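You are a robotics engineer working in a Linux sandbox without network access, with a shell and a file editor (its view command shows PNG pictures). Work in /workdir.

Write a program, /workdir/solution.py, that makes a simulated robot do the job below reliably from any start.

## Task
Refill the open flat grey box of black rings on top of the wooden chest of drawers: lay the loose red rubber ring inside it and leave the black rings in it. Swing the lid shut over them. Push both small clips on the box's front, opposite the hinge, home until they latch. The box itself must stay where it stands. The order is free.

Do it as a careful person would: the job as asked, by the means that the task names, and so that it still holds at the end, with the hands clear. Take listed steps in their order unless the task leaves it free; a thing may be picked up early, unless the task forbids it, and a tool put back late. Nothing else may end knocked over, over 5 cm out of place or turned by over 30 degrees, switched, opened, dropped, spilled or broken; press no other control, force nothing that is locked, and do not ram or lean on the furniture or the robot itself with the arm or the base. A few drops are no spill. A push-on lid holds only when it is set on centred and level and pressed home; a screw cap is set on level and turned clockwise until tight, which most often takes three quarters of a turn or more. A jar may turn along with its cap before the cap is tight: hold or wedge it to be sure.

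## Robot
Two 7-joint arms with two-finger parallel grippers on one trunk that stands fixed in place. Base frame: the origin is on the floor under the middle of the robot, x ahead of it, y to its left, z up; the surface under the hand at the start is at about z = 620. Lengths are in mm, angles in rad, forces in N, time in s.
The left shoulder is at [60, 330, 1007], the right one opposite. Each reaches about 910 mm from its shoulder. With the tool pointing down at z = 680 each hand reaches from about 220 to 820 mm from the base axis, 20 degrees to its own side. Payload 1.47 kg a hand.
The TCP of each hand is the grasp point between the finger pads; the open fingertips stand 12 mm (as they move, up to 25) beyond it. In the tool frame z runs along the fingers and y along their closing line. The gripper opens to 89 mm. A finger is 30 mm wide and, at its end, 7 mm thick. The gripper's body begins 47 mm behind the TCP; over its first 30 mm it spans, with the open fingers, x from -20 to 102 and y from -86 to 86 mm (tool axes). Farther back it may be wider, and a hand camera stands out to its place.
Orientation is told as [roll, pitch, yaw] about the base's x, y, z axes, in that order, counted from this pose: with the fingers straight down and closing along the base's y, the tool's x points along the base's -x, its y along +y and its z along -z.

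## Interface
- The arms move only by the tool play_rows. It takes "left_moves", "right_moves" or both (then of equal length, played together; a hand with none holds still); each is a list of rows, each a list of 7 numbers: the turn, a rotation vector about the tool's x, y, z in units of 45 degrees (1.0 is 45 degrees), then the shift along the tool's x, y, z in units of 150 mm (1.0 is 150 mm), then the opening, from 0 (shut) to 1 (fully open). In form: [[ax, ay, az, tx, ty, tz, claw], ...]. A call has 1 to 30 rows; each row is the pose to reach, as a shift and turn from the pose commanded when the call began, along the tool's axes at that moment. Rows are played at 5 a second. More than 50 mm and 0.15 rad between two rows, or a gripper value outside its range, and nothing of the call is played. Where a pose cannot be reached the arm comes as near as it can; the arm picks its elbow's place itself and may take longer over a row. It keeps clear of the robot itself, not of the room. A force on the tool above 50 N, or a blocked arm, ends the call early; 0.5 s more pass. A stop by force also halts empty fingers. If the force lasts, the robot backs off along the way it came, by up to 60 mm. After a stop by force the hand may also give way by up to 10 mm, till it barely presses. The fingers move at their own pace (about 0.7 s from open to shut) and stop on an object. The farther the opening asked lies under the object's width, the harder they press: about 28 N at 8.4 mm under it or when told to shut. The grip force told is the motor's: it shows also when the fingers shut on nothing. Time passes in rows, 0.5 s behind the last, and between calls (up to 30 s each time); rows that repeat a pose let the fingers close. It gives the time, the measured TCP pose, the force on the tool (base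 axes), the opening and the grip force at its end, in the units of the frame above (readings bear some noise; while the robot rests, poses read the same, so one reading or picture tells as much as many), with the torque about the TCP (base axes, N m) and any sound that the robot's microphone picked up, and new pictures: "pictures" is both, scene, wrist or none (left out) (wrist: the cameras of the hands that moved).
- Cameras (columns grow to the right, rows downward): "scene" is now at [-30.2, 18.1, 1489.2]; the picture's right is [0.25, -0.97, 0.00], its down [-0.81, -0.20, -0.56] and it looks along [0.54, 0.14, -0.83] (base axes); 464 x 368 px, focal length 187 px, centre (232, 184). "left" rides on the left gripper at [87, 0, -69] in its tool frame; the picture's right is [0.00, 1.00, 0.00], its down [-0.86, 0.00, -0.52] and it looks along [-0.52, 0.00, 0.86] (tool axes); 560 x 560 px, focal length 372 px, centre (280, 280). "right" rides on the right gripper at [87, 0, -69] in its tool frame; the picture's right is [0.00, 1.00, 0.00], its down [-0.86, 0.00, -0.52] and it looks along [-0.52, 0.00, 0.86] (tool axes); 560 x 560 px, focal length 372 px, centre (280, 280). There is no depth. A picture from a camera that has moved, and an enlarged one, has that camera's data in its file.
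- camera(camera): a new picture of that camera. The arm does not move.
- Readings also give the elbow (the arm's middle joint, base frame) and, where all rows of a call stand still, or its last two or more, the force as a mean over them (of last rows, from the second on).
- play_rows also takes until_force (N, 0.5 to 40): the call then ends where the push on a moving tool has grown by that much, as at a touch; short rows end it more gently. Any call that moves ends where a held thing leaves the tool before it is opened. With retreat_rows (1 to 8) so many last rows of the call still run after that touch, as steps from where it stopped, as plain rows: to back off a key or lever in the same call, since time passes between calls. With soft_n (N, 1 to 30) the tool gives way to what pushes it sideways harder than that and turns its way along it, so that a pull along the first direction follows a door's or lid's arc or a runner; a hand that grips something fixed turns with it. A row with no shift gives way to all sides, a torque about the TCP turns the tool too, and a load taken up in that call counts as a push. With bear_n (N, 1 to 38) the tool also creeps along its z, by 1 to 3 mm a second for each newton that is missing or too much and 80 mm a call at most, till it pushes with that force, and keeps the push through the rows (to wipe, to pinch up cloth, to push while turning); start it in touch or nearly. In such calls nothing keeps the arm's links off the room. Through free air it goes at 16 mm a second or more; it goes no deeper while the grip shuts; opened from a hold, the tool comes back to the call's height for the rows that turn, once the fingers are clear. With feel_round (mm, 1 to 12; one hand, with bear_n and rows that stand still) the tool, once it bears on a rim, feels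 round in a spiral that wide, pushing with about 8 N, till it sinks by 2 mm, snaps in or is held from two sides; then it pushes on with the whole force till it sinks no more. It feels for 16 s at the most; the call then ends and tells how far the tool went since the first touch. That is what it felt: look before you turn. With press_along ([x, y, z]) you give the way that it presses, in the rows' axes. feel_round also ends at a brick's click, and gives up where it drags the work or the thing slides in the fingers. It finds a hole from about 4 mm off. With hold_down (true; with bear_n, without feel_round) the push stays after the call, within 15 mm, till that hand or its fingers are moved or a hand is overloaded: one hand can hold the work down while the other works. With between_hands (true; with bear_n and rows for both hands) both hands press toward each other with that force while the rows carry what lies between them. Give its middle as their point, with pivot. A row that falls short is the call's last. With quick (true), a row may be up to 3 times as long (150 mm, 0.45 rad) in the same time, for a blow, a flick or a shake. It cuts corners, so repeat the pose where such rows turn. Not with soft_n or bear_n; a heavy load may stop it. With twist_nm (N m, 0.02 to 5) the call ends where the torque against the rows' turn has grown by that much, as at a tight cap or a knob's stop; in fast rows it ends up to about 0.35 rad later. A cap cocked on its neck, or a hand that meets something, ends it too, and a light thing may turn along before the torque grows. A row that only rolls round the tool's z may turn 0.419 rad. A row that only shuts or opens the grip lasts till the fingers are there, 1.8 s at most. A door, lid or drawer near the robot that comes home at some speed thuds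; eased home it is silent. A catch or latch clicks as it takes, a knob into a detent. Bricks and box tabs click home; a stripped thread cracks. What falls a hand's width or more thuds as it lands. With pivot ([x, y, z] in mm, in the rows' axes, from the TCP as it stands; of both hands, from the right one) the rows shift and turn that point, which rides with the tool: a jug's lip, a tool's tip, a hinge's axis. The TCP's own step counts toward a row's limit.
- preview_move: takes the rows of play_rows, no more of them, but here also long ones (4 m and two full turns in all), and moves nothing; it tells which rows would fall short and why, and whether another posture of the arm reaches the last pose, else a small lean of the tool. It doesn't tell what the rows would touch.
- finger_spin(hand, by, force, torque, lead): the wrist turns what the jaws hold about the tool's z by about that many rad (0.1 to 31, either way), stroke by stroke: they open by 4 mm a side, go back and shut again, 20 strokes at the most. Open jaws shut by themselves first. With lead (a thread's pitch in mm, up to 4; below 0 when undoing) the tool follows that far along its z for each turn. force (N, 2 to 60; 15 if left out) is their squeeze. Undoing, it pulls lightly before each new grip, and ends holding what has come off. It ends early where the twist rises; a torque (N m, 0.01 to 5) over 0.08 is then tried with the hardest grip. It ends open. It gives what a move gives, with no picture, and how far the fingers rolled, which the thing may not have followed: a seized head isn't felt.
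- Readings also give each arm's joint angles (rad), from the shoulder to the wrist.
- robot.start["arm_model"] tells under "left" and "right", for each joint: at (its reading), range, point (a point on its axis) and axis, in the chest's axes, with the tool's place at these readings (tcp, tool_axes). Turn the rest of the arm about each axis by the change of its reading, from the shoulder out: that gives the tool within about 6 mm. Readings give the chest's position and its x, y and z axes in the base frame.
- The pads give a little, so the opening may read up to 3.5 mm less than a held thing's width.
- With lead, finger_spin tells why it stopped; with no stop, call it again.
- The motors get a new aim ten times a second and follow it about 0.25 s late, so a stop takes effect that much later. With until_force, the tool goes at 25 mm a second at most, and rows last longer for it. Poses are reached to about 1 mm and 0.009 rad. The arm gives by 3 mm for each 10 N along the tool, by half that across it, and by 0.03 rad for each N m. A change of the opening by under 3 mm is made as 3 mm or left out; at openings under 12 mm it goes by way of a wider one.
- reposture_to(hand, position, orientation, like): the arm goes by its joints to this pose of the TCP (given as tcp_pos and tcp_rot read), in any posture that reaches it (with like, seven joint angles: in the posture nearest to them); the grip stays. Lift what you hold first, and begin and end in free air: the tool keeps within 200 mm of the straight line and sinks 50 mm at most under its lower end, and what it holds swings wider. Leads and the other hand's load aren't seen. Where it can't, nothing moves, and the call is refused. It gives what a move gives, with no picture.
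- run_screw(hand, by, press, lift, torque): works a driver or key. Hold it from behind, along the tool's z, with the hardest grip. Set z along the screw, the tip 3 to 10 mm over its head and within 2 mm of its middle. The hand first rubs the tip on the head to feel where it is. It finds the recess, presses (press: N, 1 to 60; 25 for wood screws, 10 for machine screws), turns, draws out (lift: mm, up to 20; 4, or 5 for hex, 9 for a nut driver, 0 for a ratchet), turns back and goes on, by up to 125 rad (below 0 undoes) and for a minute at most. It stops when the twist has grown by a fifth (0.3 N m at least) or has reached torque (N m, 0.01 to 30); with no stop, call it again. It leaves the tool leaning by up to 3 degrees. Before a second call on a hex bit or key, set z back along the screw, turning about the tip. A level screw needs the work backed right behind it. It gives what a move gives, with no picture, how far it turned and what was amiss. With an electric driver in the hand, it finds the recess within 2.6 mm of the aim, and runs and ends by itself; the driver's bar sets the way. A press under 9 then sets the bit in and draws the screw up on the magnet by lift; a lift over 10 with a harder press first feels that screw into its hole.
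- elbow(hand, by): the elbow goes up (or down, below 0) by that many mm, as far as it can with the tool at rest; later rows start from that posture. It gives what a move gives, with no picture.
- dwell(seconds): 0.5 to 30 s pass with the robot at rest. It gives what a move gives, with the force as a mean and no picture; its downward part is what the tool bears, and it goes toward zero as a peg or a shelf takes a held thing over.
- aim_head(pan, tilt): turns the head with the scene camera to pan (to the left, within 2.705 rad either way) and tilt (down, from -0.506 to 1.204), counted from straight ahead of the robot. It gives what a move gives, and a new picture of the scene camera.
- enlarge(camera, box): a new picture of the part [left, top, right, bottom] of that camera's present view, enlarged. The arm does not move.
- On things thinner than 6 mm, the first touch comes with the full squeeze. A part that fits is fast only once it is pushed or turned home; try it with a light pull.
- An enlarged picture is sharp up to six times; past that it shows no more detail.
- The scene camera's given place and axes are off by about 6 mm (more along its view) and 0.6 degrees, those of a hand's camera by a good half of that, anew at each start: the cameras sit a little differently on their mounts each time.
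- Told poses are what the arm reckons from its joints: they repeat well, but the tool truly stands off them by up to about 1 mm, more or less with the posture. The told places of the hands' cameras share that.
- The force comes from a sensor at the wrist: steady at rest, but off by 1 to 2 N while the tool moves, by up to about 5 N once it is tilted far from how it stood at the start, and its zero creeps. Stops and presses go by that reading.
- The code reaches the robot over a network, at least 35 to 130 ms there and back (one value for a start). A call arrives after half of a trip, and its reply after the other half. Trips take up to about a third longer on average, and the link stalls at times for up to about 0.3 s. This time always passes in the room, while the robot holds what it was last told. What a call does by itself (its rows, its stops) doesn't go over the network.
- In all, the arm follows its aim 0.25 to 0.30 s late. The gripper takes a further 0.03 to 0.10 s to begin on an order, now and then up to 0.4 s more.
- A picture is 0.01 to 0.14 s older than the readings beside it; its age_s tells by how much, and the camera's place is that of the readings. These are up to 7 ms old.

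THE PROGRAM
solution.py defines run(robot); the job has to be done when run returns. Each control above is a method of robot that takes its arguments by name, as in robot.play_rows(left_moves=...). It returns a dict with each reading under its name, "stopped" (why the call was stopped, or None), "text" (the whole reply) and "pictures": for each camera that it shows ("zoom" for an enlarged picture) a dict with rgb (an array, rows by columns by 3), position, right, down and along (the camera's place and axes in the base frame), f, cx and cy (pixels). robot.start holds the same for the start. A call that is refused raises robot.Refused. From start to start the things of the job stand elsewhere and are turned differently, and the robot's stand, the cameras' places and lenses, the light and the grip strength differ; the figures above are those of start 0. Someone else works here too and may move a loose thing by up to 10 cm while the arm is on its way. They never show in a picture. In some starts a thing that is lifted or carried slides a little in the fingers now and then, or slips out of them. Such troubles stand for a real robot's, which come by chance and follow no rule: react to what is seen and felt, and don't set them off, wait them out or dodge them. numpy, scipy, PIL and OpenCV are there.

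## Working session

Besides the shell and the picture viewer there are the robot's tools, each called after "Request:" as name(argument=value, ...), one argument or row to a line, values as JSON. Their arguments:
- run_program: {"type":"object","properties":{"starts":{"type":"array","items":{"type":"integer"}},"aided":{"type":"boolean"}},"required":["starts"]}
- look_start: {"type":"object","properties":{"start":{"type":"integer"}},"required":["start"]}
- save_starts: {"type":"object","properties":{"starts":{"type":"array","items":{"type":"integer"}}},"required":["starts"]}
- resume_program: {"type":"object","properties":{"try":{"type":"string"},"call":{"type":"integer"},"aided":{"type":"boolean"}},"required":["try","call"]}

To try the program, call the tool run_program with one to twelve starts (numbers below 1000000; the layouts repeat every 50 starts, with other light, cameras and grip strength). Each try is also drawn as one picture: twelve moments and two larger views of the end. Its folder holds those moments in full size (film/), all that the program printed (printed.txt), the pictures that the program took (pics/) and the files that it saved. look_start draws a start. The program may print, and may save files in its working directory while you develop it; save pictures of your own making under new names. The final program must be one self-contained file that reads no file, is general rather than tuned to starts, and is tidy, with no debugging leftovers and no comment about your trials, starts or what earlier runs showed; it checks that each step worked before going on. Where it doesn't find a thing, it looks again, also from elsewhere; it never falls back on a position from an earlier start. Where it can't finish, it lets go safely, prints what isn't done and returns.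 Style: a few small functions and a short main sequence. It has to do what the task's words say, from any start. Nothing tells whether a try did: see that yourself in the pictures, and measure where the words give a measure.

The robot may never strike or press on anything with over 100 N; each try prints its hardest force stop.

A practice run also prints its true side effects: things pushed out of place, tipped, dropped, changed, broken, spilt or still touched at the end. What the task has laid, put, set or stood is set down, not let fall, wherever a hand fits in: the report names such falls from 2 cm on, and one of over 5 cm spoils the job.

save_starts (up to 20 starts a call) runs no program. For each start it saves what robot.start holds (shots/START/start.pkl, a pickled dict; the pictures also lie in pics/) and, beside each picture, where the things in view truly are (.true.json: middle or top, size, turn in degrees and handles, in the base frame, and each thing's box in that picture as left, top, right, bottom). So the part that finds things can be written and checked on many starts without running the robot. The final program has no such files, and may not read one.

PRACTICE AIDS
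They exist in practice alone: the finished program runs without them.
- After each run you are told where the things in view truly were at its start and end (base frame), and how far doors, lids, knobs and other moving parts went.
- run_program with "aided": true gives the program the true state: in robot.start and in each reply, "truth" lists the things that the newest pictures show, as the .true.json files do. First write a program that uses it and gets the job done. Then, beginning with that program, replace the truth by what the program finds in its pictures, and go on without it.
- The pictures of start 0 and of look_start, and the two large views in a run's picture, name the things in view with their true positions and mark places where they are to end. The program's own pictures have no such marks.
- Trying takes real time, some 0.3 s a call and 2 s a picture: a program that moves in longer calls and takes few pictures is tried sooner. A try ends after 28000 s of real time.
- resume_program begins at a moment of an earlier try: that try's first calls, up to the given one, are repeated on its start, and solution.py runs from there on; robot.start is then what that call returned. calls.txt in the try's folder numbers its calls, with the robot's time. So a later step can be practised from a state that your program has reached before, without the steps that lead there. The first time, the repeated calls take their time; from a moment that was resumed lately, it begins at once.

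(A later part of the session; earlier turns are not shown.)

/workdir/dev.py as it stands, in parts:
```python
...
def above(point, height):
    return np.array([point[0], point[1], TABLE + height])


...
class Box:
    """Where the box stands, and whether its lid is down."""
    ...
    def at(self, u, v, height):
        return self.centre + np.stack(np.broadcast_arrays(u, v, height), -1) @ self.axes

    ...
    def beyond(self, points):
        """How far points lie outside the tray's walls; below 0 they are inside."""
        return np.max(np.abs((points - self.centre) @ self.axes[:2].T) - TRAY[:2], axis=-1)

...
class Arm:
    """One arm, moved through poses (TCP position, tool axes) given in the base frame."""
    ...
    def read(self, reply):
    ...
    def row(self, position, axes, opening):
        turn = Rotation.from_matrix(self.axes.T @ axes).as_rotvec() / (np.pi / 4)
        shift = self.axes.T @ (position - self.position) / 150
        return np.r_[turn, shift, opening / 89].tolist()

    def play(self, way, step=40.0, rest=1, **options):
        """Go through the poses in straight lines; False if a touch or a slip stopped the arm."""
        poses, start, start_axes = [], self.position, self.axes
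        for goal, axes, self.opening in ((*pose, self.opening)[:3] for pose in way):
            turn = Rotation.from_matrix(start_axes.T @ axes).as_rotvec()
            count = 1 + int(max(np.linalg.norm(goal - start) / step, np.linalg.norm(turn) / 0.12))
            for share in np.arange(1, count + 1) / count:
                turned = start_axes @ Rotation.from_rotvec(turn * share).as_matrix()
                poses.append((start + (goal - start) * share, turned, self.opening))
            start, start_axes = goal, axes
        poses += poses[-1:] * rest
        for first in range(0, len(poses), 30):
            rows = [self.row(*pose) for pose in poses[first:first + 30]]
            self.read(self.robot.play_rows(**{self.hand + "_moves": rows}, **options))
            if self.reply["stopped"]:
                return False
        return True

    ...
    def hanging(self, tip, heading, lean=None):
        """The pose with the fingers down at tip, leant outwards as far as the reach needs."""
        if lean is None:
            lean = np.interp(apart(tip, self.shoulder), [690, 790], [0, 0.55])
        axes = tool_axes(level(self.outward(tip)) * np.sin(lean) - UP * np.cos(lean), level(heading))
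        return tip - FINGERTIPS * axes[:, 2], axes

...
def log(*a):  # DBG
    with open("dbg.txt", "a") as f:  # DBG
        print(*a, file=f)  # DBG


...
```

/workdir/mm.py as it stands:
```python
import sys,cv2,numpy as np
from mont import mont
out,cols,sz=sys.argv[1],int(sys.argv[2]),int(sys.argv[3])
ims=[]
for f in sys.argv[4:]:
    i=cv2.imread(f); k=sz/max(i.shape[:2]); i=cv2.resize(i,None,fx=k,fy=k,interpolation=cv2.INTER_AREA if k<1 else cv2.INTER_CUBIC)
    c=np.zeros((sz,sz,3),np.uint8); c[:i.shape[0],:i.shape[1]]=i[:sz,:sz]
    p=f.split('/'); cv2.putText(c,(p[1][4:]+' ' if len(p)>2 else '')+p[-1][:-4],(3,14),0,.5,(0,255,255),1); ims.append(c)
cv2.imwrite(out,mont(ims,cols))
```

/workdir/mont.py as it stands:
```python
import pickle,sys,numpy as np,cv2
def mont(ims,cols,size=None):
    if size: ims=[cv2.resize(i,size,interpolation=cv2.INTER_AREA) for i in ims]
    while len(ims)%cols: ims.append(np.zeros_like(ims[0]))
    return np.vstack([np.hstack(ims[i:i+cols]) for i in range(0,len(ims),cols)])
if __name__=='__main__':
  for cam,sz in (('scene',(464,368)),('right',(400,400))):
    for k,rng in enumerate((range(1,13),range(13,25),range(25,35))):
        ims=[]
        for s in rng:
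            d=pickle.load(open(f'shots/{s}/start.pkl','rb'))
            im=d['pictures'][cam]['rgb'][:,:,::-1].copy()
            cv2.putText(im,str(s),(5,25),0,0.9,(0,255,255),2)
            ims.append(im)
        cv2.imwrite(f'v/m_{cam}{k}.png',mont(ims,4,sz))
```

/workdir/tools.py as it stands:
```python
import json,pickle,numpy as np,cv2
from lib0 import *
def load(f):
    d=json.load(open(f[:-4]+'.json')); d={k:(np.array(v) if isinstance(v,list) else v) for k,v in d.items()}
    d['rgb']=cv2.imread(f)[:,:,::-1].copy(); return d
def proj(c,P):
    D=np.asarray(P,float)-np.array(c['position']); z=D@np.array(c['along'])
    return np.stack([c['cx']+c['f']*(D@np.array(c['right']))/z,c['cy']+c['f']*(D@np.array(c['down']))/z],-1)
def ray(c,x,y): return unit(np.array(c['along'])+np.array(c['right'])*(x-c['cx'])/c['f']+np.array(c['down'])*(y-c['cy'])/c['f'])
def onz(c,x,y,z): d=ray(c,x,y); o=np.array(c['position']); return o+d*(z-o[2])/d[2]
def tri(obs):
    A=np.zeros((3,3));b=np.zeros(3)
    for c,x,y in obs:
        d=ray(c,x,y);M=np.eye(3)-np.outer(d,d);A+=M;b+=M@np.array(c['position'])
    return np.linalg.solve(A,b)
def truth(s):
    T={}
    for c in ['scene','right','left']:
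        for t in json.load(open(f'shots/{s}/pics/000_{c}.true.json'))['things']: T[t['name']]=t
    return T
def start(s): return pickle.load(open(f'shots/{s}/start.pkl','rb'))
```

```bash
cd /workdir && cut -c1-260 runs/035_start2/dbg.txt; ls runs/035_start2/pics/*.png | xargs -n1 basename | tr '\n' ' '
```

```text
   0.0 l __init__<run<<module><_run_code          tip [357.6 159.5 519.5] F [0. 0. 0.] w 88.8/0.1 q [ 1.1 -0.4 -0.4  1.9 -0.2  1.7 -2.4] 
   0.0 r __init__<run<<module><_run_code          tip [ 348.9 -177.6  535.3] F [0. 0. 0.] w 88.8/0.0 q [ 1.2 -0.5 -0.4  1.8 -0.2  1.8 -2.4] 
  ring [ 281.5 -309.5] 1.0
  ring [ 878.5 -381.5] 0.33
  ring [ 281.5 -306.5] 0.72
  ring [ 281.5 -309.5] 1.0
  ring [ 878.5 -381.5] 0.33
  ring [ 281.5 -306.5] 0.72
   7.1 l play<travel<park<run                     tip [359.7 392.7 451.5] F [ 0.2 -0.2 -0.1] w 88.8/0.1 q [ 0.1 -0.6 -0.2  2.2 -0.1  1.5  0. ] 
   8.2 l play<travel<park<run                     tip [359.8 400.8 450.7] F [ 0.2 -0.1 -0.1] w 88.8/0.0 q [ 0.  -0.6 -0.2  2.2 -0.1  1.5  0.1] 
  spot [650. -15.] -34 0.8
  14.2 r play<travel<look_down<search             tip [613.8 -35.  309. ] F [-0.3 -0.8  0.8] w 88.8/0.1 q [ 0.9  0.3 -0.4  1.9  0.2  0.6 -0.1] 
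  cam [-0.2 -2.5 -3.8] 0.77
  spot [650. -15.] -34 0.77
  fit [667.2 -26.2] -34.83 0.136 dark 0.101
  ring [ 446.5 -453.5] 0.15
  red 0
  18.3 r play<travel<look_down<search             tip [ 294.9 -349.3  309.1] F [-0.1 -0.5  0.4] w 88.8/0.1 q [ 0.5 -0.9 -0.8  2.6 -0.2  1.4 -1.9] 
  cam [ 0.1 -3.8 -4.3] 0.66
  ring [ 281.5 -317. ] 1.0
  red 0
  heading 77 low True 14.2 6.3
  21.6 r play<travel<pick_up<refill               tip [ 282.2 -317.2  309.7] F [ 0.1 -0.1  0. ] w 69.9/0.1 q [ 0.3 -1.  -0.2  2.8 -0.2  1.3 -1.1] 
  23.0 r play<pick_up<refill<run                  tip [ 280.9 -316.8  220.3] F [0.  0.1 0.4] w 69.9/0.0 q [ 0.3 -0.8 -0.3  3.  -0.3  1.  -1.1] 
  ring [ 280. -317.] 1.0
  30.8 r play<pick_up<refill<run                  tip [ 280.2 -317.8   49.8] F [ 0.1 -0.1  0.1] w 69.9/0.1 q [ 0.1  0.2 -0.1  3.1 -0.1 -0.1 -1.2] 
  ring [ 280. -317.] 1.0
  34.9 r play<pick_up<refill<run                  tip [ 279.8 -317.    -5.5] F [0.2 0.1 1.3] w 69.9/0.3 q [ 0.1  0.5 -0.1  3.  -0.1 -0.4 -1.2] stopped in row 17 (right hand): the force on the tool changed by as much as was asked; the commanded pose now 
  36.1 r play<pick_up<refill<run                  tip [ 2.800e+02 -3.167e+02  3.000e-01] F [ 0.1 -0.2  0. ] w 69.9/0.2 q [ 0.1  0.5 -0.1  3.  -0.1 -0.3 -1.2] 
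  38.0 r play<shift<grip<pick_up                  tip [ 2.799e+02 -3.167e+02  2.000e-01] F [ 0.  -0.1 -0.1] w 42.0/0.2 q [ 0.1  0.5 -0.1  3.  -0.1 -0.3 -1.2] 
  39.2 r play<pick_up<refill<run                  tip [ 279.7 -316.9    1.3] F [ 0.  -0.2  0. ] w 42.4/0.9 q [ 0.1  0.5 -0.1  3.  -0.1 -0.3 -1.2] 
  41.0 r play<shift<grip<pick_up                  tip [ 279.3 -316.8    1.8] F [ 1.2 -0.2  1.7] w 25.6/9.8 q [ 0.1  0.5 -0.1  3.  -0.1 -0.3 -1.2] 
  42.4 r play<shift<pick_up<refill                tip [ 279.3 -316.7   12.6] F [ 0.  -0.2  0. ] w 25.6/9.2 q [ 0.1  0.4 -0.1  3.  -0.1 -0.3 -1.2] 
  44.7 r play<refill<run<<module>                 tip [ 228.  -179.1   14.5] F [ 0.2 -0.2  0.2] w 25.6/10.0 q [ 0.6  0.4  0.2  3.   0.2 -0.3 -0.8] 
  46.4 r play<shift<set_down<park                 tip [ 227.1 -179.4   -1.5] F [-0.4  0.   0.7] w 25.6/9.9 q [ 0.6  0.5  0.2  3.   0.2 -0.3 -0.8] stopped in row 6 (right hand): the force on the tool changed by as much as was asked; the commanded pose now l
  48.2 r play<shift<grip<set_down                 tip [ 234.4 -178.5   -2.2] F [11.  -2.5 -4.2] w 56.1/0.1 q [ 0.6  0.5  0.2  3.   0.2 -0.3 -0.8]  heard: thud, thud
  50.0 r play<shift<set_down<park                 tip [ 234.3 -176.7   37.2] F [11.8  1.  -6.6] w 55.6/0.1 q [ 0.7  0.3  0.1  3.   0.3 -0.2 -0.8] 
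  52.5 r play<shift<rise<park                     tip [ 229.7 -178.   310.7] F [ 0.4 -0.2  0. ] w 58.0/0.1 q [ 1.  -0.9 -0.2  2.8 -0.2  1.3 -0.4] 
  56.4 r play<travel<park<run                     tip [ 360.9 -399.8  450.6] F [ 0.2 -0.1  0.3] w 58.0/0.1 q [ 0.4 -0.6 -0.4  2.2 -0.2  1.6  0.3] 
  58.0 l play<travel<park<run                     tip [359.7 399.6 449.8] F [ 0.  -0.1 -0.1] w 88.8/0.0 q [ 0.  -0.6 -0.2  2.2 -0.1  1.5  0.1] 
000_left.png 000_right.png 000_scene.png 006_right.png 008_right.png 012_right.png 015_right.png 
```

View /workdir/runs/035_start2/film.png

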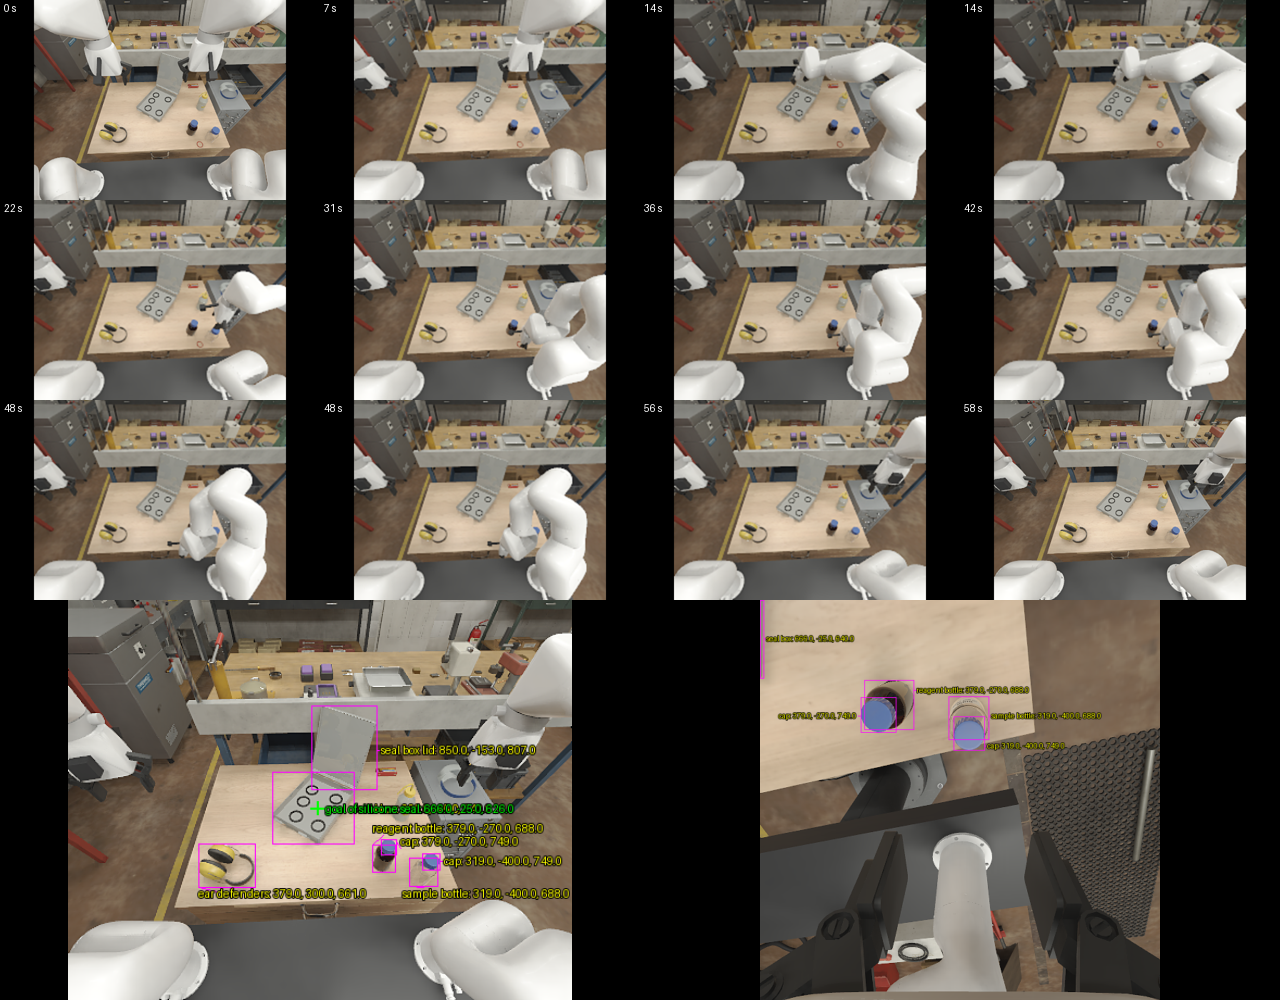

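```bash
cd /workdir && sed -n 15,21p runs/035_start2/calls.txt; cp dev.py solution.py; cat >> solution.py <<'E'


def run(robot):
    arm = Arm(robot, "right")
    arm.opening = 22.0
    heading = np.radians(77)
    pts = [(228, -179), (420, -140), (560, -120)]
    poses = []
    start = arm.tip
    for p in pts:
        for q in np.linspace(start, above(p, 14), 9)[1:]:
            poses.append((*arm.hanging(q, heading), 22.0))
        start = above(p, 14)
    rows = [arm.row(*p) for p in poses]
    print(robot.preview_move(right_moves=rows)["text"])
    print(robot.play_rows(right_moves=rows)["text"])
E
```

```text
15 39.2 s play_rows
16 41.0 s play_rows
17 42.4 s play_rows
18 44.7 s play_rows
19 46.4 s play_rows
20 48.2 s play_rows
21 50.0 s play_rows
```

Request:
resume_program(
  try="035_start2",
  call=18,
  aided=false,
)

```text
start 2: the program ran to its end; ended at 50 s after 2 calls; force stops 0; side effects: seal box is still touched; bank b stock is still touched; picture: runs/036_start2/film.png
truly, at the start (base frame, mm): silicone seal middle [278.0, -317.0, 623.0], turned 92.0 degrees; seal box middle [666.0, -25.0, 640.0], turned -125.0 degrees; seal box lid middle [850.0, -153.0, 807.0], turned to 106.4 degrees (shut 0.0, open 110.0); seal box left clip middle [558.0, 123.0, 664.0], turned to 30.0 degrees (shut 0.0, open 80.0); seal box right clip middle [490.0, 25.0, 664.0], turned to 30.0 degrees (shut 0.0, open 80.0); cap middle [379.0, -270.0, 749.0], turned 140.0 degrees
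truly, at the end (base frame, mm): silicone seal middle [559.0, -122.0, 636.0], turned 92.0 degrees; seal box middle [667.0, -25.0, 640.0], turned -125.0 degrees; seal box lid middle [850.0, -153.0, 807.0], turned to 106.3 degrees (shut 0.0, open 110.0); seal box left clip middle [559.0, 124.0, 664.0], turned to 30.0 degrees (shut 0.0, open 80.0); seal box right clip middle [490.0, 26.0, 664.0], turned to 30.0 degrees (shut 0.0, open 80.0); shaft seal middle [560.0, -35.0, 626.0], turned -128.0 degrees; shaft seal middle [706.0, -125.0, 626.0], turned -132.0 degrees; top sheet stock chest drawer middle [541.0, -30.0, 532.0], slid to 0.0 (shut 0.0, open 613.0); shaft seal middle [615.0, 60.0, 626.0], turned -121.0 degrees; shaft seal middle [698.0, 27.0, 626.0], turned -123.0 degrees; reagent bottle middle [379.0, -270.0, 688.0], turned 140.0 degrees; shaft seal middle [768.0, -15.0, 626.0], turned -130.0 degrees; second sheet stock chest drawer middle [541.0, -30.0, 431.0], slid to 0.0 (shut 0.0, open 613.0); cap middle [379.0, -270.0, 749.0], turned 140.0 degrees; wash bottle middle [599.0, -391.0, 725.0], turned -70.0 degrees; third sheet stock chest drawer middle [541.0, -30.0, 330.0], slid to 0.0 (shut 0.0, open 613.0)
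truly, parts that move: seal box lid turns from 0 (shut) to 110 (open) degrees: 106.4 at the start, 106.3 to 106.4 on the way, 106.3 at the end; seal box left clip turns from 0 (shut) to 80 (open) degrees: 30 at the start, 30 to 30 on the way, 30 at the end; seal box right clip turns from 0 (shut) to 80 (open) degrees: 30 at the start, 30 to 30 on the way, 30 at the end; top sheet stock chest drawer slides from 0 (shut) to 613 (open) mm: 0 at the start, 0 to 0 on the way, 0 at the end; second sheet stock chest drawer slides from 0 (shut) to 613 (open) mm: 0 at the start, 0 to 0 on the way, 0 at the end; third sheet stock chest drawer slides from 0 (shut) to 613 (open) mm: 0 at the start, 0 to 0 on the way, 0 at the end
every row is in reach
time_s: 50.1
left_tcp_pos: [359.8, 400.6, 1094.7]
left_tcp_rot: [0.003, -0.002, -2.913]
left_contact_force: [0.0, 0.0, 0.1]
left_torque: [0.0, 0.0, 0.01]
left_gripper_width: 88.8
left_grasp_force: 0.0
left_joint angles: [0.047, -0.585, -0.197, 2.19, -0.105, 1.527, 0.117]
left_elbow: [-58.0, 346.0, 1279.8]
right_tcp_pos: [559.1, -121.3, 658.5]
right_tcp_rot: [0.003, -0.001, -1.798]
right_contact_force: [-1.2, -1.8, 0.4]
right_torque: [-0.06, 0.05, 0.0]
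right_gripper_width: 25.6
right_grasp_force: 9.8
right_joint angles: [0.485, 0.784, -0.086, 1.901, 0.131, 0.461, -1.037]
right_elbow: [277.9, -220.0, 1177.8]
right joints allow a turn about the tool's z of: [4.712, -2.793]
chest position: [0.1, 0.2, 1006.9]
chest axes: [[1.0, 0.0, 0.0], [0.0, 1.0, 0.0], [0.0, 0.0, 1.0]]
head pan, tilt: [-0.047, 0.871]
```

View /workdir/runs/035_start2/plan00.png

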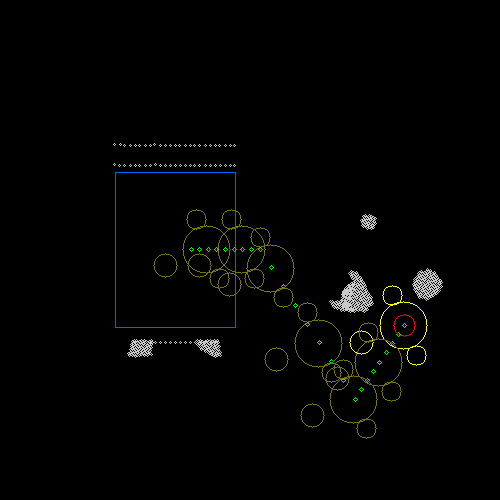

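```bash
cd /workdir && cp dev.py solution.py; cat >> solution.py <<'E'


def run(robot):
    import json
    from PIL import Image
    arm = Arm(robot, "right")
    arm.opening = 22.0
    def load(n, off):
        p = {k: np.array(v) for k, v in json.load(open(f"/workdir/runs/035_start2/pics/{n}_right.json")).items()}
        p["rgb"] = np.array(Image.open(f"/workdir/runs/035_start2/pics/{n}_right.png").convert("RGB"))
        return p
    heading = np.radians(77)
    box = Box(667.2, -26.2, np.radians(-34.83))
    ring = above((281.5, -317), 4)
    spot = box.at(0, -30, 6)
    gate = box.at(0, -170, 6)
    corner = above((228, -179), 0)
    way = [above(p, np.interp(box.beyond(p), [70, 130], [50, 14])) for a, b in ((ring, corner), (corner, gate), (gate, spot)) for p in np.linspace(a, b, 9)]
    real = robot.play_rows
    class R:
        def play_rows(self, **k):
            print(len(k["right_moves"]), robot.preview_move(right_moves=k["right_moves"])["text"])
            r = real(**k)
            print([l for l in r["text"].split("\n") if not l.startswith("left")], r["stopped"])
            return r
    arm.robot = R()
    try:
        arm.play([arm.hanging(place, heading) for place in way], step=25)
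    except robot.Refused as e:
        print("refused", e)
E
python3 - <<'E'
s=open('/workdir/solution.py').read()
a=s.index("    def load(n, off):"); b=s.index("    heading = np.radians(77)")
open('/workdir/solution.py','w').write(s[:a]+s[b:])
E
```

```text
(no output)
```

Request:
resume_program(
  try="035_start2",
  call=17,
  aided=false,
)

```text
start 2: the program ran to its end; ended at 51 s after 4 calls; force stops 0; side effects: bank b stock is still touched; picture: runs/037_start2/film.png
truly, at the start (base frame, mm): silicone seal middle [278.0, -317.0, 623.0], turned 92.0 degrees; seal box middle [666.0, -25.0, 640.0], turned -125.0 degrees; seal box lid middle [850.0, -153.0, 807.0], turned to 106.4 degrees (shut 0.0, open 110.0); seal box left clip middle [558.0, 123.0, 664.0], turned to 30.0 degrees (shut 0.0, open 80.0); seal box right clip middle [490.0, 25.0, 664.0], turned to 30.0 degrees (shut 0.0, open 80.0); cap middle [379.0, -270.0, 749.0], turned 140.0 degrees
truly, at the end (base frame, mm): silicone seal middle [650.0, -51.0, 672.0], turned 91.0 degrees; seal box middle [666.0, -25.0, 640.0], turned -125.0 degrees; seal box lid middle [850.0, -153.0, 807.0], turned to 106.4 degrees (shut 0.0, open 110.0); seal box left clip middle [558.0, 123.0, 664.0], turned to 30.0 degrees (shut 0.0, open 80.0); seal box right clip middle [490.0, 25.0, 664.0], turned to 30.0 degrees (shut 0.0, open 80.0); shaft seal middle [698.0, 27.0, 626.0], turned -123.0 degrees; shaft seal middle [560.0, -36.0, 626.0], turned -128.0 degrees; shaft seal middle [706.0, -126.0, 626.0], turned -132.0 degrees; shaft seal middle [614.0, 59.0, 626.0], turned -121.0 degrees; shaft seal middle [768.0, -15.0, 626.0], turned -130.0 degrees; top sheet stock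 chest drawer middle [541.0, -30.0, 532.0], slid to 0.0 (shut 0.0, open 613.0); second sheet stock chest drawer middle [541.0, -30.0, 431.0], slid to 0.0 (shut 0.0, open 613.0); reagent bottle middle [379.0, -270.0, 688.0], turned 140.0 degrees; cap middle [379.0, -270.0, 749.0], turned 140.0 degrees; third sheet stock chest drawer middle [541.0, -30.0, 330.0], slid to 0.0 (shut 0.0, open 613.0); hex key set middle [870.0, -400.0, 634.0], turned 90.0 degrees
truly, parts that move: seal box lid turns from 0 (shut) to 110 (open) degrees: 106.4 at the start, 106.4 to 106.4 on the way, 106.4 at the end; seal box left clip turns from 0 (shut) to 80 (open) degrees: 30 at the start, 30 to 30 on the way, 30 at the end; seal box right clip turns from 0 (shut) to 80 (open) degrees: 30 at the start, 30 to 30 on the way, 30 at the end; top sheet stock chest drawer slides from 0 (shut) to 613 (open) mm: 0 at the start, 0 to 0 on the way, 0 at the end; second sheet stock chest drawer slides from 0 (shut) to 613 (open) mm: 0 at the start, 0 to 0 on the way, 0 at the end; third sheet stock chest drawer slides from 0 (shut) to 613 (open) mm: 0 at the start, 0 to 0 on the way, 0 at the end
30 every row is in reach
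['time_s: 49.1', 'right_tcp_pos: [600.8, -124.1, 694.9]', 'right_tcp_rot: [0.002, 0.0, -1.8]', 'right_contact_force: [0.1, -0.2, 0.0]', 'right_torque: [0.04, 0.02, 0.0]', 'right_gripper_width: 25.6', 'right_grasp_force: 9.9', 'right_joint angles: [0.428, 0.78, -0.068, 1.756, 0.082, 0.606, -1.031]', 'right_elbow: [282.9, -233.0, 1178.8]', "right joints allow a turn about the tool's z of: [4.712, -2.618]", 'chest position: [0.1, 0.2, 1006.9]', 'chest axes: [[1.0, 0.0, 0.0], [0.0, 1.0, 0.0], [0.0, 0.0, 1.0]]', 'head pan, tilt: [-0.047, 0.871]'] None
6 every row is in reach
['time_s: 51.0', 'right_tcp_pos: [650.1, -50.5, 694.6]', 'right_tcp_rot: [0.003, 0.002, -1.8]', 'right_contact_force: [0.3, -0.2, 0.3]', 'right_torque: [0.04, 0.04, -0.01]', 'right_gripper_width: 25.6', 'right_grasp_force: 9.5', 'right_joint angles: [0.483, 0.998, -0.058, 1.335, 0.066, 0.805, -0.935]', 'right_elbow: [304.9, -205.0, 1120.8]', "right joints allow a turn about the tool's z of: [4.363, -2.443]", 'chest position: [0.1, 0.2, 1006.9]', 'chest axes: [[1.0, 0.0, 0.0], [0.0, 1.0, 0.0], [0.0, 0.0, 1.0]]', 'head pan, tilt: [-0.047, 0.871]'] None
```

```bash
cd /workdir && cat t5.py | head -50; cat runs/035_start2/pics/006_right.json; echo; cat runs/035_start2/calls.txt | head -12
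```

```text
import sys,os,time,numpy as np,glob
from tools import load
import solution as S
class A:
    shoulder=np.array([60,-330,1007.])
    def outward(s,p): return S.bearing(p-s.shoulder)
for f in glob.glob('plan*.png')+glob.glob('dbg.txt'): os.remove(f)
for d in sys.argv[1:]:
    d,a,b=(d.split(':')+['006','008'])[:3]
    bv=load(f'{d}/pics/{a}_right.png'); rv=load(f'{d}/pics/{b}_right.png')
    box=S.see_box(bv,S.Box(0,0,-.5)); ring=S.see_ring(rv,box); t=time.time()
    h,w=S.plan_carry(A(),ring,rv,box,bv); print(d,round(time.time()-t,1),open('dbg.txt').read().split('\n')[-2])
{"position": [650.5, -15.3, 1050.6], "right": [0.4662, -0.8847, -0.0014], "down": [-0.8781, -0.4629, 0.1209], "along": [-0.1076, -0.0552, -0.9926], "f": 371.7, "cx": 280.0, "cy": 280.0, "age_s": 0.048}
1 7.1 s play_rows
2 8.2 s play_rows
3 14.2 s play_rows
4 14.3 s camera
5 18.3 s play_rows
6 18.3 s camera
7 21.6 s play_rows
8 23.0 s play_rows
9 23.1 s camera
10 30.8 s play_rows
11 30.8 s camera
12 34.9 s play_rows
```

```bash
cd /workdir && python3 - <<'E'
s=open('dev.py').read()
old="""            self.read(self.robot.play_rows(**{self.hand + "_moves": rows}, **options))
"""
new=old+"""            if not self.reply["stopped"] and np.linalg.norm(self.position - poses[first:first + 30][-1][0]) > 12: log("SHORT", len(rows), np.round([p[0] for p in poses[first:first + 30]]).tolist(), self.reply["text"], {k: v for k, v in self.reply.items() if not k.startswith(("left", "right", "text", "pict"))})  # DBG
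"""
assert old in s
open('dev.py','w').write(s.replace(old,new))
E
cp dev.py solution.py
```

```text
(no output)
```

Request:
run_program(
  starts=[2],
  aided=false,
)

```text
start 2: the program ran to its end; ended at 57 s after 25 calls; force stops 0; side effects: bank b stock was dropped, not set down; picture: runs/038_start2/film.png
truly, at the start (base frame, mm): silicone seal middle [278.0, -317.0, 623.0], turned 92.0 degrees; seal box middle [666.0, -25.0, 640.0], turned -125.0 degrees; seal box lid middle [850.0, -153.0, 807.0], turned to 106.4 degrees (shut 0.0, open 110.0); seal box left clip middle [558.0, 123.0, 664.0], turned to 30.0 degrees (shut 0.0, open 80.0); seal box right clip middle [490.0, 25.0, 664.0], turned to 30.0 degrees (shut 0.0, open 80.0); cap middle [379.0, -270.0, 749.0], turned 140.0 degrees
truly, at the end (base frame, mm): seal box middle [666.0, -25.0, 640.0], turned -125.0 degrees; seal box lid middle [850.0, -153.0, 807.0], turned to 106.4 degrees (shut 0.0, open 110.0); seal box left clip middle [558.0, 123.0, 664.0], turned to 30.0 degrees (shut 0.0, open 80.0); seal box right clip middle [490.0, 25.0, 664.0], turned to 30.0 degrees (shut 0.0, open 80.0); cap middle [319.0, -400.0, 749.0], turned 90.0 degrees; cap middle [379.0, -270.0, 749.0], turned 140.0 degrees; sample bottle middle [319.0, -400.0, 688.0], turned 90.0 degrees; reagent bottle middle [379.0, -270.0, 688.0], turned 140.0 degrees; ear defenders middle [379.0, 300.0, 661.0], turned 160.0 degrees
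truly, parts that move: seal box lid turns from 0 (shut) to 110 (open) degrees: 106.4 at the start, 106.4 to 106.4 on the way, 106.4 at the end; seal box left clip turns from 0 (shut) to 80 (open) degrees: 30 at the start, 30 to 30 on the way, 30 at the end; seal box right clip turns from 0 (shut) to 80 (open) degrees: 30 at the start, 30 to 30 on the way, 30 at the end; top sheet stock chest drawer slides from 0 (shut) to 613 (open) mm: 0 at the start, 0 to 0 on the way, 0 at the end; second sheet stock chest drawer slides from 0 (shut) to 613 (open) mm: 0 at the start, 0 to 0 on the way, 0 at the end
Stopped: row 1 steps farther than a row can; nothing moved. Not done: lay the ring in the box, shut the lid, latch the right clip, latch the left clip.
```

```bash
cd /workdir && grep -n -A28 "^SHORT" runs/038_start2/dbg.txt | grep -v "^[0-9]*-left" | cut -c1-900
```

```text
35:SHORT 30 [[282.0, -317.0, 658.0], [273.0, -296.0, 658.0], [265.0, -276.0, 658.0], [257.0, -255.0, 658.0], [249.0, -234.0, 658.0], [241.0, -214.0, 658.0], [233.0, -193.0, 658.0], [225.0, -173.0, 658.0], [217.0, -152.0, 658.0], [217.0, -152.0, 658.0], [239.0, -153.0, 658.0], [261.0, -154.0, 658.0], [283.0, -155.0, 658.0], [305.0, -156.0, 658.0], [328.0, -157.0, 658.0], [350.0, -158.0, 658.0], [372.0, -158.0, 658.0], [394.0, -159.0, 658.0], [416.0, -160.0, 661.0], [439.0, -161.0, 663.0], [461.0, -162.0, 670.0], [483.0, -163.0, 677.0], [505.0, -164.0, 685.0], [527.0, -165.0, 692.0], [550.0, -166.0, 693.0], [572.0, -167.0, 694.0], [572.0, -167.0, 694.0], [582.0, -153.0, 694.0], [592.0, -139.0, 694.0], [601.0, -124.0, 694.0]] time_s: 43.8
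44-right_tcp_pos: [228.0, -177.6, 657.9]
45-right_tcp_rot: [0.005, 0.004, -1.803]
46-right_contact_force: [0.2, -0.4, 0.3]
47-right_torque: [0.05, 0.03, 0.0]
48-right_gripper_width: 25.6
49-right_grasp_force: 10.0
50-right_joint angles: [0.642, 0.414, 0.162, 2.993, 0.255, -0.274, -0.792]
51-right_elbow: [186.9, -224.1, 1254.1]
52-right hand out of reach, approached as far as the arm can: row 8 (row 8: the arm would meet the robot's body; short by 7.0 mm and 0.0 rad)
53-right joints allow a turn about the tool's z of: [2.618, 0.0]
54-chest position: [0.1, 0.2, 1006.9]
55-chest axes: [[1.0, 0.0, 0.0], [0.0, 1.0, 0.0], [0.0, 0.0, 1.0]]
56-head pan, tilt: [-0.047, 0.871] {'stopped': None, 'time_s': 43.8, 'chest position': [0.1, 0.2, 1006.9], 'chest axes': [[1.0, 0.0, 0.0], [0.0, 1.0, 0.0], [0.0, 0.0, 1.0]], 'head pan, tilt': [-0.047, 0.871]}
57-  45.5 r play<shift<set_down<park                 tip [ 227.4 -178.2   -0.6] F [-0.7 -0.4  0.3] w 25.6/9.8 q [ 0.6  0.5  0.2  3.   0.2 -0.3 -0.8] stopped in row 5 (right hand): the force on the tool changed by as much as was asked; the commanded pose now l
58-  47.3 r play<shift<grip<set_down                 tip [ 234.3 -177.    -1.4] F [11.  -1.9 -5.3] w 55.6/0.0 q [ 0.6  0.5  0.2  3.   0.2 -0.3 -0.8]  heard: thud, thud
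59-  49.1 r play<shift<set_down<park                 tip [ 234.3 -175.7   38.9] F [10.9  0.7 -6.3] w 55.6/0.1 q [ 0.7  0.2  0.1  3.   0.3 -0.1 -0.8] 
60-  51.6 r play<shift<rise<park                     tip [ 228.7 -177.2  311.1] F [ 0.3  0.  -0.1] w 58.0/0.1 q [ 1.1 -0.9 -0.3  2.8 -0.2  1.3 -0.4] 
61-  55.5 r play<travel<park<run                     tip [ 360.5 -400.3  449.4] F [0.1 0.  0.2] w 58.0/0.1 q [ 0.5 -0.7 -0.5  2.2 -0.3  1.6  0.3] 
62-  57.1 l play<travel<park<run                     tip [360.1 399.8 450.2] F [ 0.2 -0.4 -0.2] w 88.8/0.0 q [ 0.  -0.6 -0.2  2.2 -0.1  1.5  0.1] 
```

```bash
cd /workdir && for s in 10 11 23 25 27 28 33 3 20 50 79; do echo "== $s: $(grep -E '^  (heading|push|clip)|left the tool|set_down.*stopped' runs/035_start$s/dbg.txt | sed -E 's/ F \[.*stopped in row [0-9]+ \(right hand\): (.{22}).*/ \1/; s/holder.*//; s/ +/ /g' | tr '\n' '|' | cut -c1-520)"; done; sed -n 8,30p runs/035_start27/dbg.txt | cut -c1-150
```

```text
== 10:  heading 80 low True 33.6 32.0| 54.8 r play<shift<set_down<refill tip [635.2 -88.3 5.1] the force on the tool | push True -20.5 -177.1 | clip -60.0 -0.92| push True -17.3 -176.5 | clip 60.0 -1.0|
== 11:  heading 144 low True -0.9 -0.9| 53.2 r play<shift<set_down<refill tip [606. -27.4 6.1] the force on the tool | push True -11.7 -177.6 | clip -60.0 -0.89| push True -11.5 -176.7 | clip 60.0 -1.0|
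== 23:  heading 96 low True 35.0 35.0| 52.0 r play<shift<set_down<refill tip [686.2 -15.9 5.1] the force on the tool | push True -12.1 -178.9 | clip -60.0 -0.9| push True -19.3 -179.1 | clip 60.0 -1.0|
== 25:  heading 36 low True 35.0 35.0| 54.5 r play<shift<set_down<refill tip [629.5 -61.6 4.4] the force on the tool | push True -12.4 -173.9 | clip -60.0 -0.89| push True -16.4 -174.4 | clip 60.0 -1.0|
== 27:  heading 177 low True -14.1 -14.1| 54.2 r play<shift<set_down<refill tip [540. -78.1 4.6] the force on the tool | push True -17.8 -175.2 | clip -60.0 -0.65| push True -20.4 -174.6 | clip 60.0 -1.0|
== 28:  heading 146 low True 22.4 22.0| 46.0 r play<refill<run<<module> tip [ 432.7 -203. 42.8] the held thing left th| heading 20 low True 35.0 35.0| 93.3 r play<shift<set_down<refill tip [ 632.3 -121. 4.8] the force on the tool | push True -21.2 -174.5 | clip -60.0 -0.84| push True -13.7 -174.3 | clip 60.0 -1.0|
== 33:  heading 110 low True 27.0 24.9| 53.7 r play<shift<set_down<refill tip [633.4 -76.1 5.5] the force on the tool | push True -15.8 -176.7 | clip -60.0 -0.78| push True -9.1 -176.7 | clip 60.0 -1.0|
== 3:  heading 14 low True 19.0 19.0| 52.9 r play<shift<set_down<refill tip [592. -76.4 5.7] the force on the tool | push True -12.0 -176.6 | clip -60.0 -0.78| push True -20.8 -175.9 | clip 60.0 -1.0|
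== 20:  heading 20 low True 25.2 25.2| 51.8 r play<shift<set_down<refill tip [682.4 -97.4 4.3] the force on the tool | push True -9.7 -177.4 | clip -60.0 -0.95| push True -13.7 -176.5 | clip 60.0 -1.0|
== 50:  heading 48 low True 35.0 35.0| 52.9 r play<shift<set_down<refill tip [673.9 151.6 15.4] the force on the tool | push True -15.0 -178.7 | clip -60.0 -0.96| push True -18.1 -177.3 | clip 60.0 -1.0|
== 79:  heading 8 low True 35.0 35.0| 50.1 r play<shift<set_down<refill tip [ 634.4 -123.6 5.8] the force on the tool | push True -16.0 -177.4 | clip -60.0 -0.93| push True -8.6 -178.1 | clip 60.0 -1.0|
  ring [325.  -12.5] 0.29
   7.2 l play<travel<park<run                     tip [359.6 392.7 452.1] F [ 0.5  0.3 -0.1] w 88.9/0.1 q [-0.  -0.6 -0.1  2.2 -0.1  1.5 -0. ] 
   8.3 l play<travel<park<run                     tip [360.5 399.9 451. ] F [ 0.5  0.1 -0.3] w 88.9/0.0 q [-0.  -0.6 -0.1  2.2 -0.1  1.5  0.1] 
  spot [540. -40.] -30 0.84
  13.8 r play<travel<look_down<search             tip [512.1 -70.2 309.5] F [-0.9 -1.5  0. ] w 88.9/0.1 q [ 0.7 -0.1 -0.2  2.3  0.3  0.5 -0.5] 
  cam [2.  0.3 3.5] 0.75
  spot [540. -40.] -30 0.76
  fit [555.2 -48.7] -30.23 0.155 dark 0.096
  ring [319.  -12.5] 0.76
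  red 119
  18.0 r play<travel<look_down<search             tip [344.7 -44.  309.2] F [ 0.2 -0.3  0.3] w 88.9/0.0 q [ 0.8 -0.2 -0.2  2.3  0.4  1.1 -1.9] 
  cam [ 1.2 -0.5  3.3] 0.7
  ring [319. -14.] 1.0
  red 154
  heading 177 low True -14.1 -14.1
  21.3 r play<travel<pick_up<refill               tip [319.  -13.5 309.7] F [0.1 0.  0. ] w 69.9/0.0 q [ 0.9 -0.2 -0.   2.3 -0.   1.  -2.2] 
  22.8 r play<pick_up<refill<run                  tip [319.  -15.6 220.1] F [0.  0.  0.1] w 69.9/0.0 q [ 0.9 -0.1 -0.   2.4 -0.   0.8 -2.2] 
  ring [319.  -12.5] 1.0
  30.7 r play<pick_up<refill<run                  tip [319.2 -12.   50.4] F [0.1 0.1 0.3] w 69.9/0.2 q [ 0.9  0.4 -0.   2.4  0.1  0.3 -2.3] 
  ring [319.  -12.5] 1.0
  35.0 r play<pick_up<refill<run                  tip [319.4 -12.2  -5. ] F [ 0.1 -0.7  1.9] w 69.9/0.1 q [ 0.9  0.6 -0.   2.4  0.1  0.1 -2.2] stopped
  36.2 r play<pick_up<refill<run                  tip [ 3.192e+02 -1.250e+01  3.000e-01] F [0.2 0.3 0.3] w 69.9/0.0 q [ 0.9  0.6 -0.   2.4  0.1  0.1 -
  37.9 r play<shift<grip<pick_up                  tip [319.4 -12.4   0.5] F [0.1 0.1 0.2] w 42.6/1.1 q [ 0.9  0.6 -0.   2.4  0.1  0.1 -2.2] 
```

```bash
cd /workdir && grep -B2 -A3 "set_down<refill.*stopped" runs/035_start50/dbg.txt | cut -c1-200; ls runs/035_start50/pics/*right.png | xargs -n1 basename | tr '\n' ' '; python3 mm.py /tmp/a.png 2 560 runs/035_start50/pics/006_right.png $(ls runs/035_start50/pics/03*_right.png | head -1)
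```

```text
  44.2 r play<shift<pick_up<refill                tip [291.   -8.7  14. ] F [ 0.1 -0.3  0.3] w 25.3/8.8 q [ 0.7  0.6  0.2  2.4 -0.5  0.2  0.5] 
  50.4 r play<refill<run<<module>                 tip [673.1 151.1  51.6] F [-0.1 -0.2  0.5] w 25.3/8.3 q [ 0.5  1.2  0.2  1.2 -0.4  0.3  0.1] 
  52.9 r play<shift<set_down<refill               tip [673.9 151.6  15.4] F [0.  0.  0.1] w 25.3/8.8 q [ 0.5  1.3  0.2  1.1 -0.4  0.3  0.1] stopped in row 10 (right hand): the force on the tool change
  54.5 r play<shift<grip<set_down                 tip [674.  151.6  15.6] F [-0.1  0.3  0.2] w 58.1/0.0 q [ 0.5  1.3  0.2  1.1 -0.4  0.3  0.1] 
  56.4 r play<shift<set_down<refill               tip [674.1 151.2  56. ] F [-0.1  0.   0.4] w 58.1/0.0 q [ 0.5  1.2  0.2  1.2 -0.4  0.3  0.1] 
  58.8 r play<shift<rise<look_down                tip [673.8 151.3 309.9] F [-0.3 -0.2  0.3] w 58.1/0.1 q [ 0.5  0.8  0.3  1.2 -0.3  0.7 -0. ] 
000_right.png 006_right.png 008_right.png 012_right.png 015_right.png 032_right.png 035_right.png 050_right.png 079_right.png 107_right.png 
```

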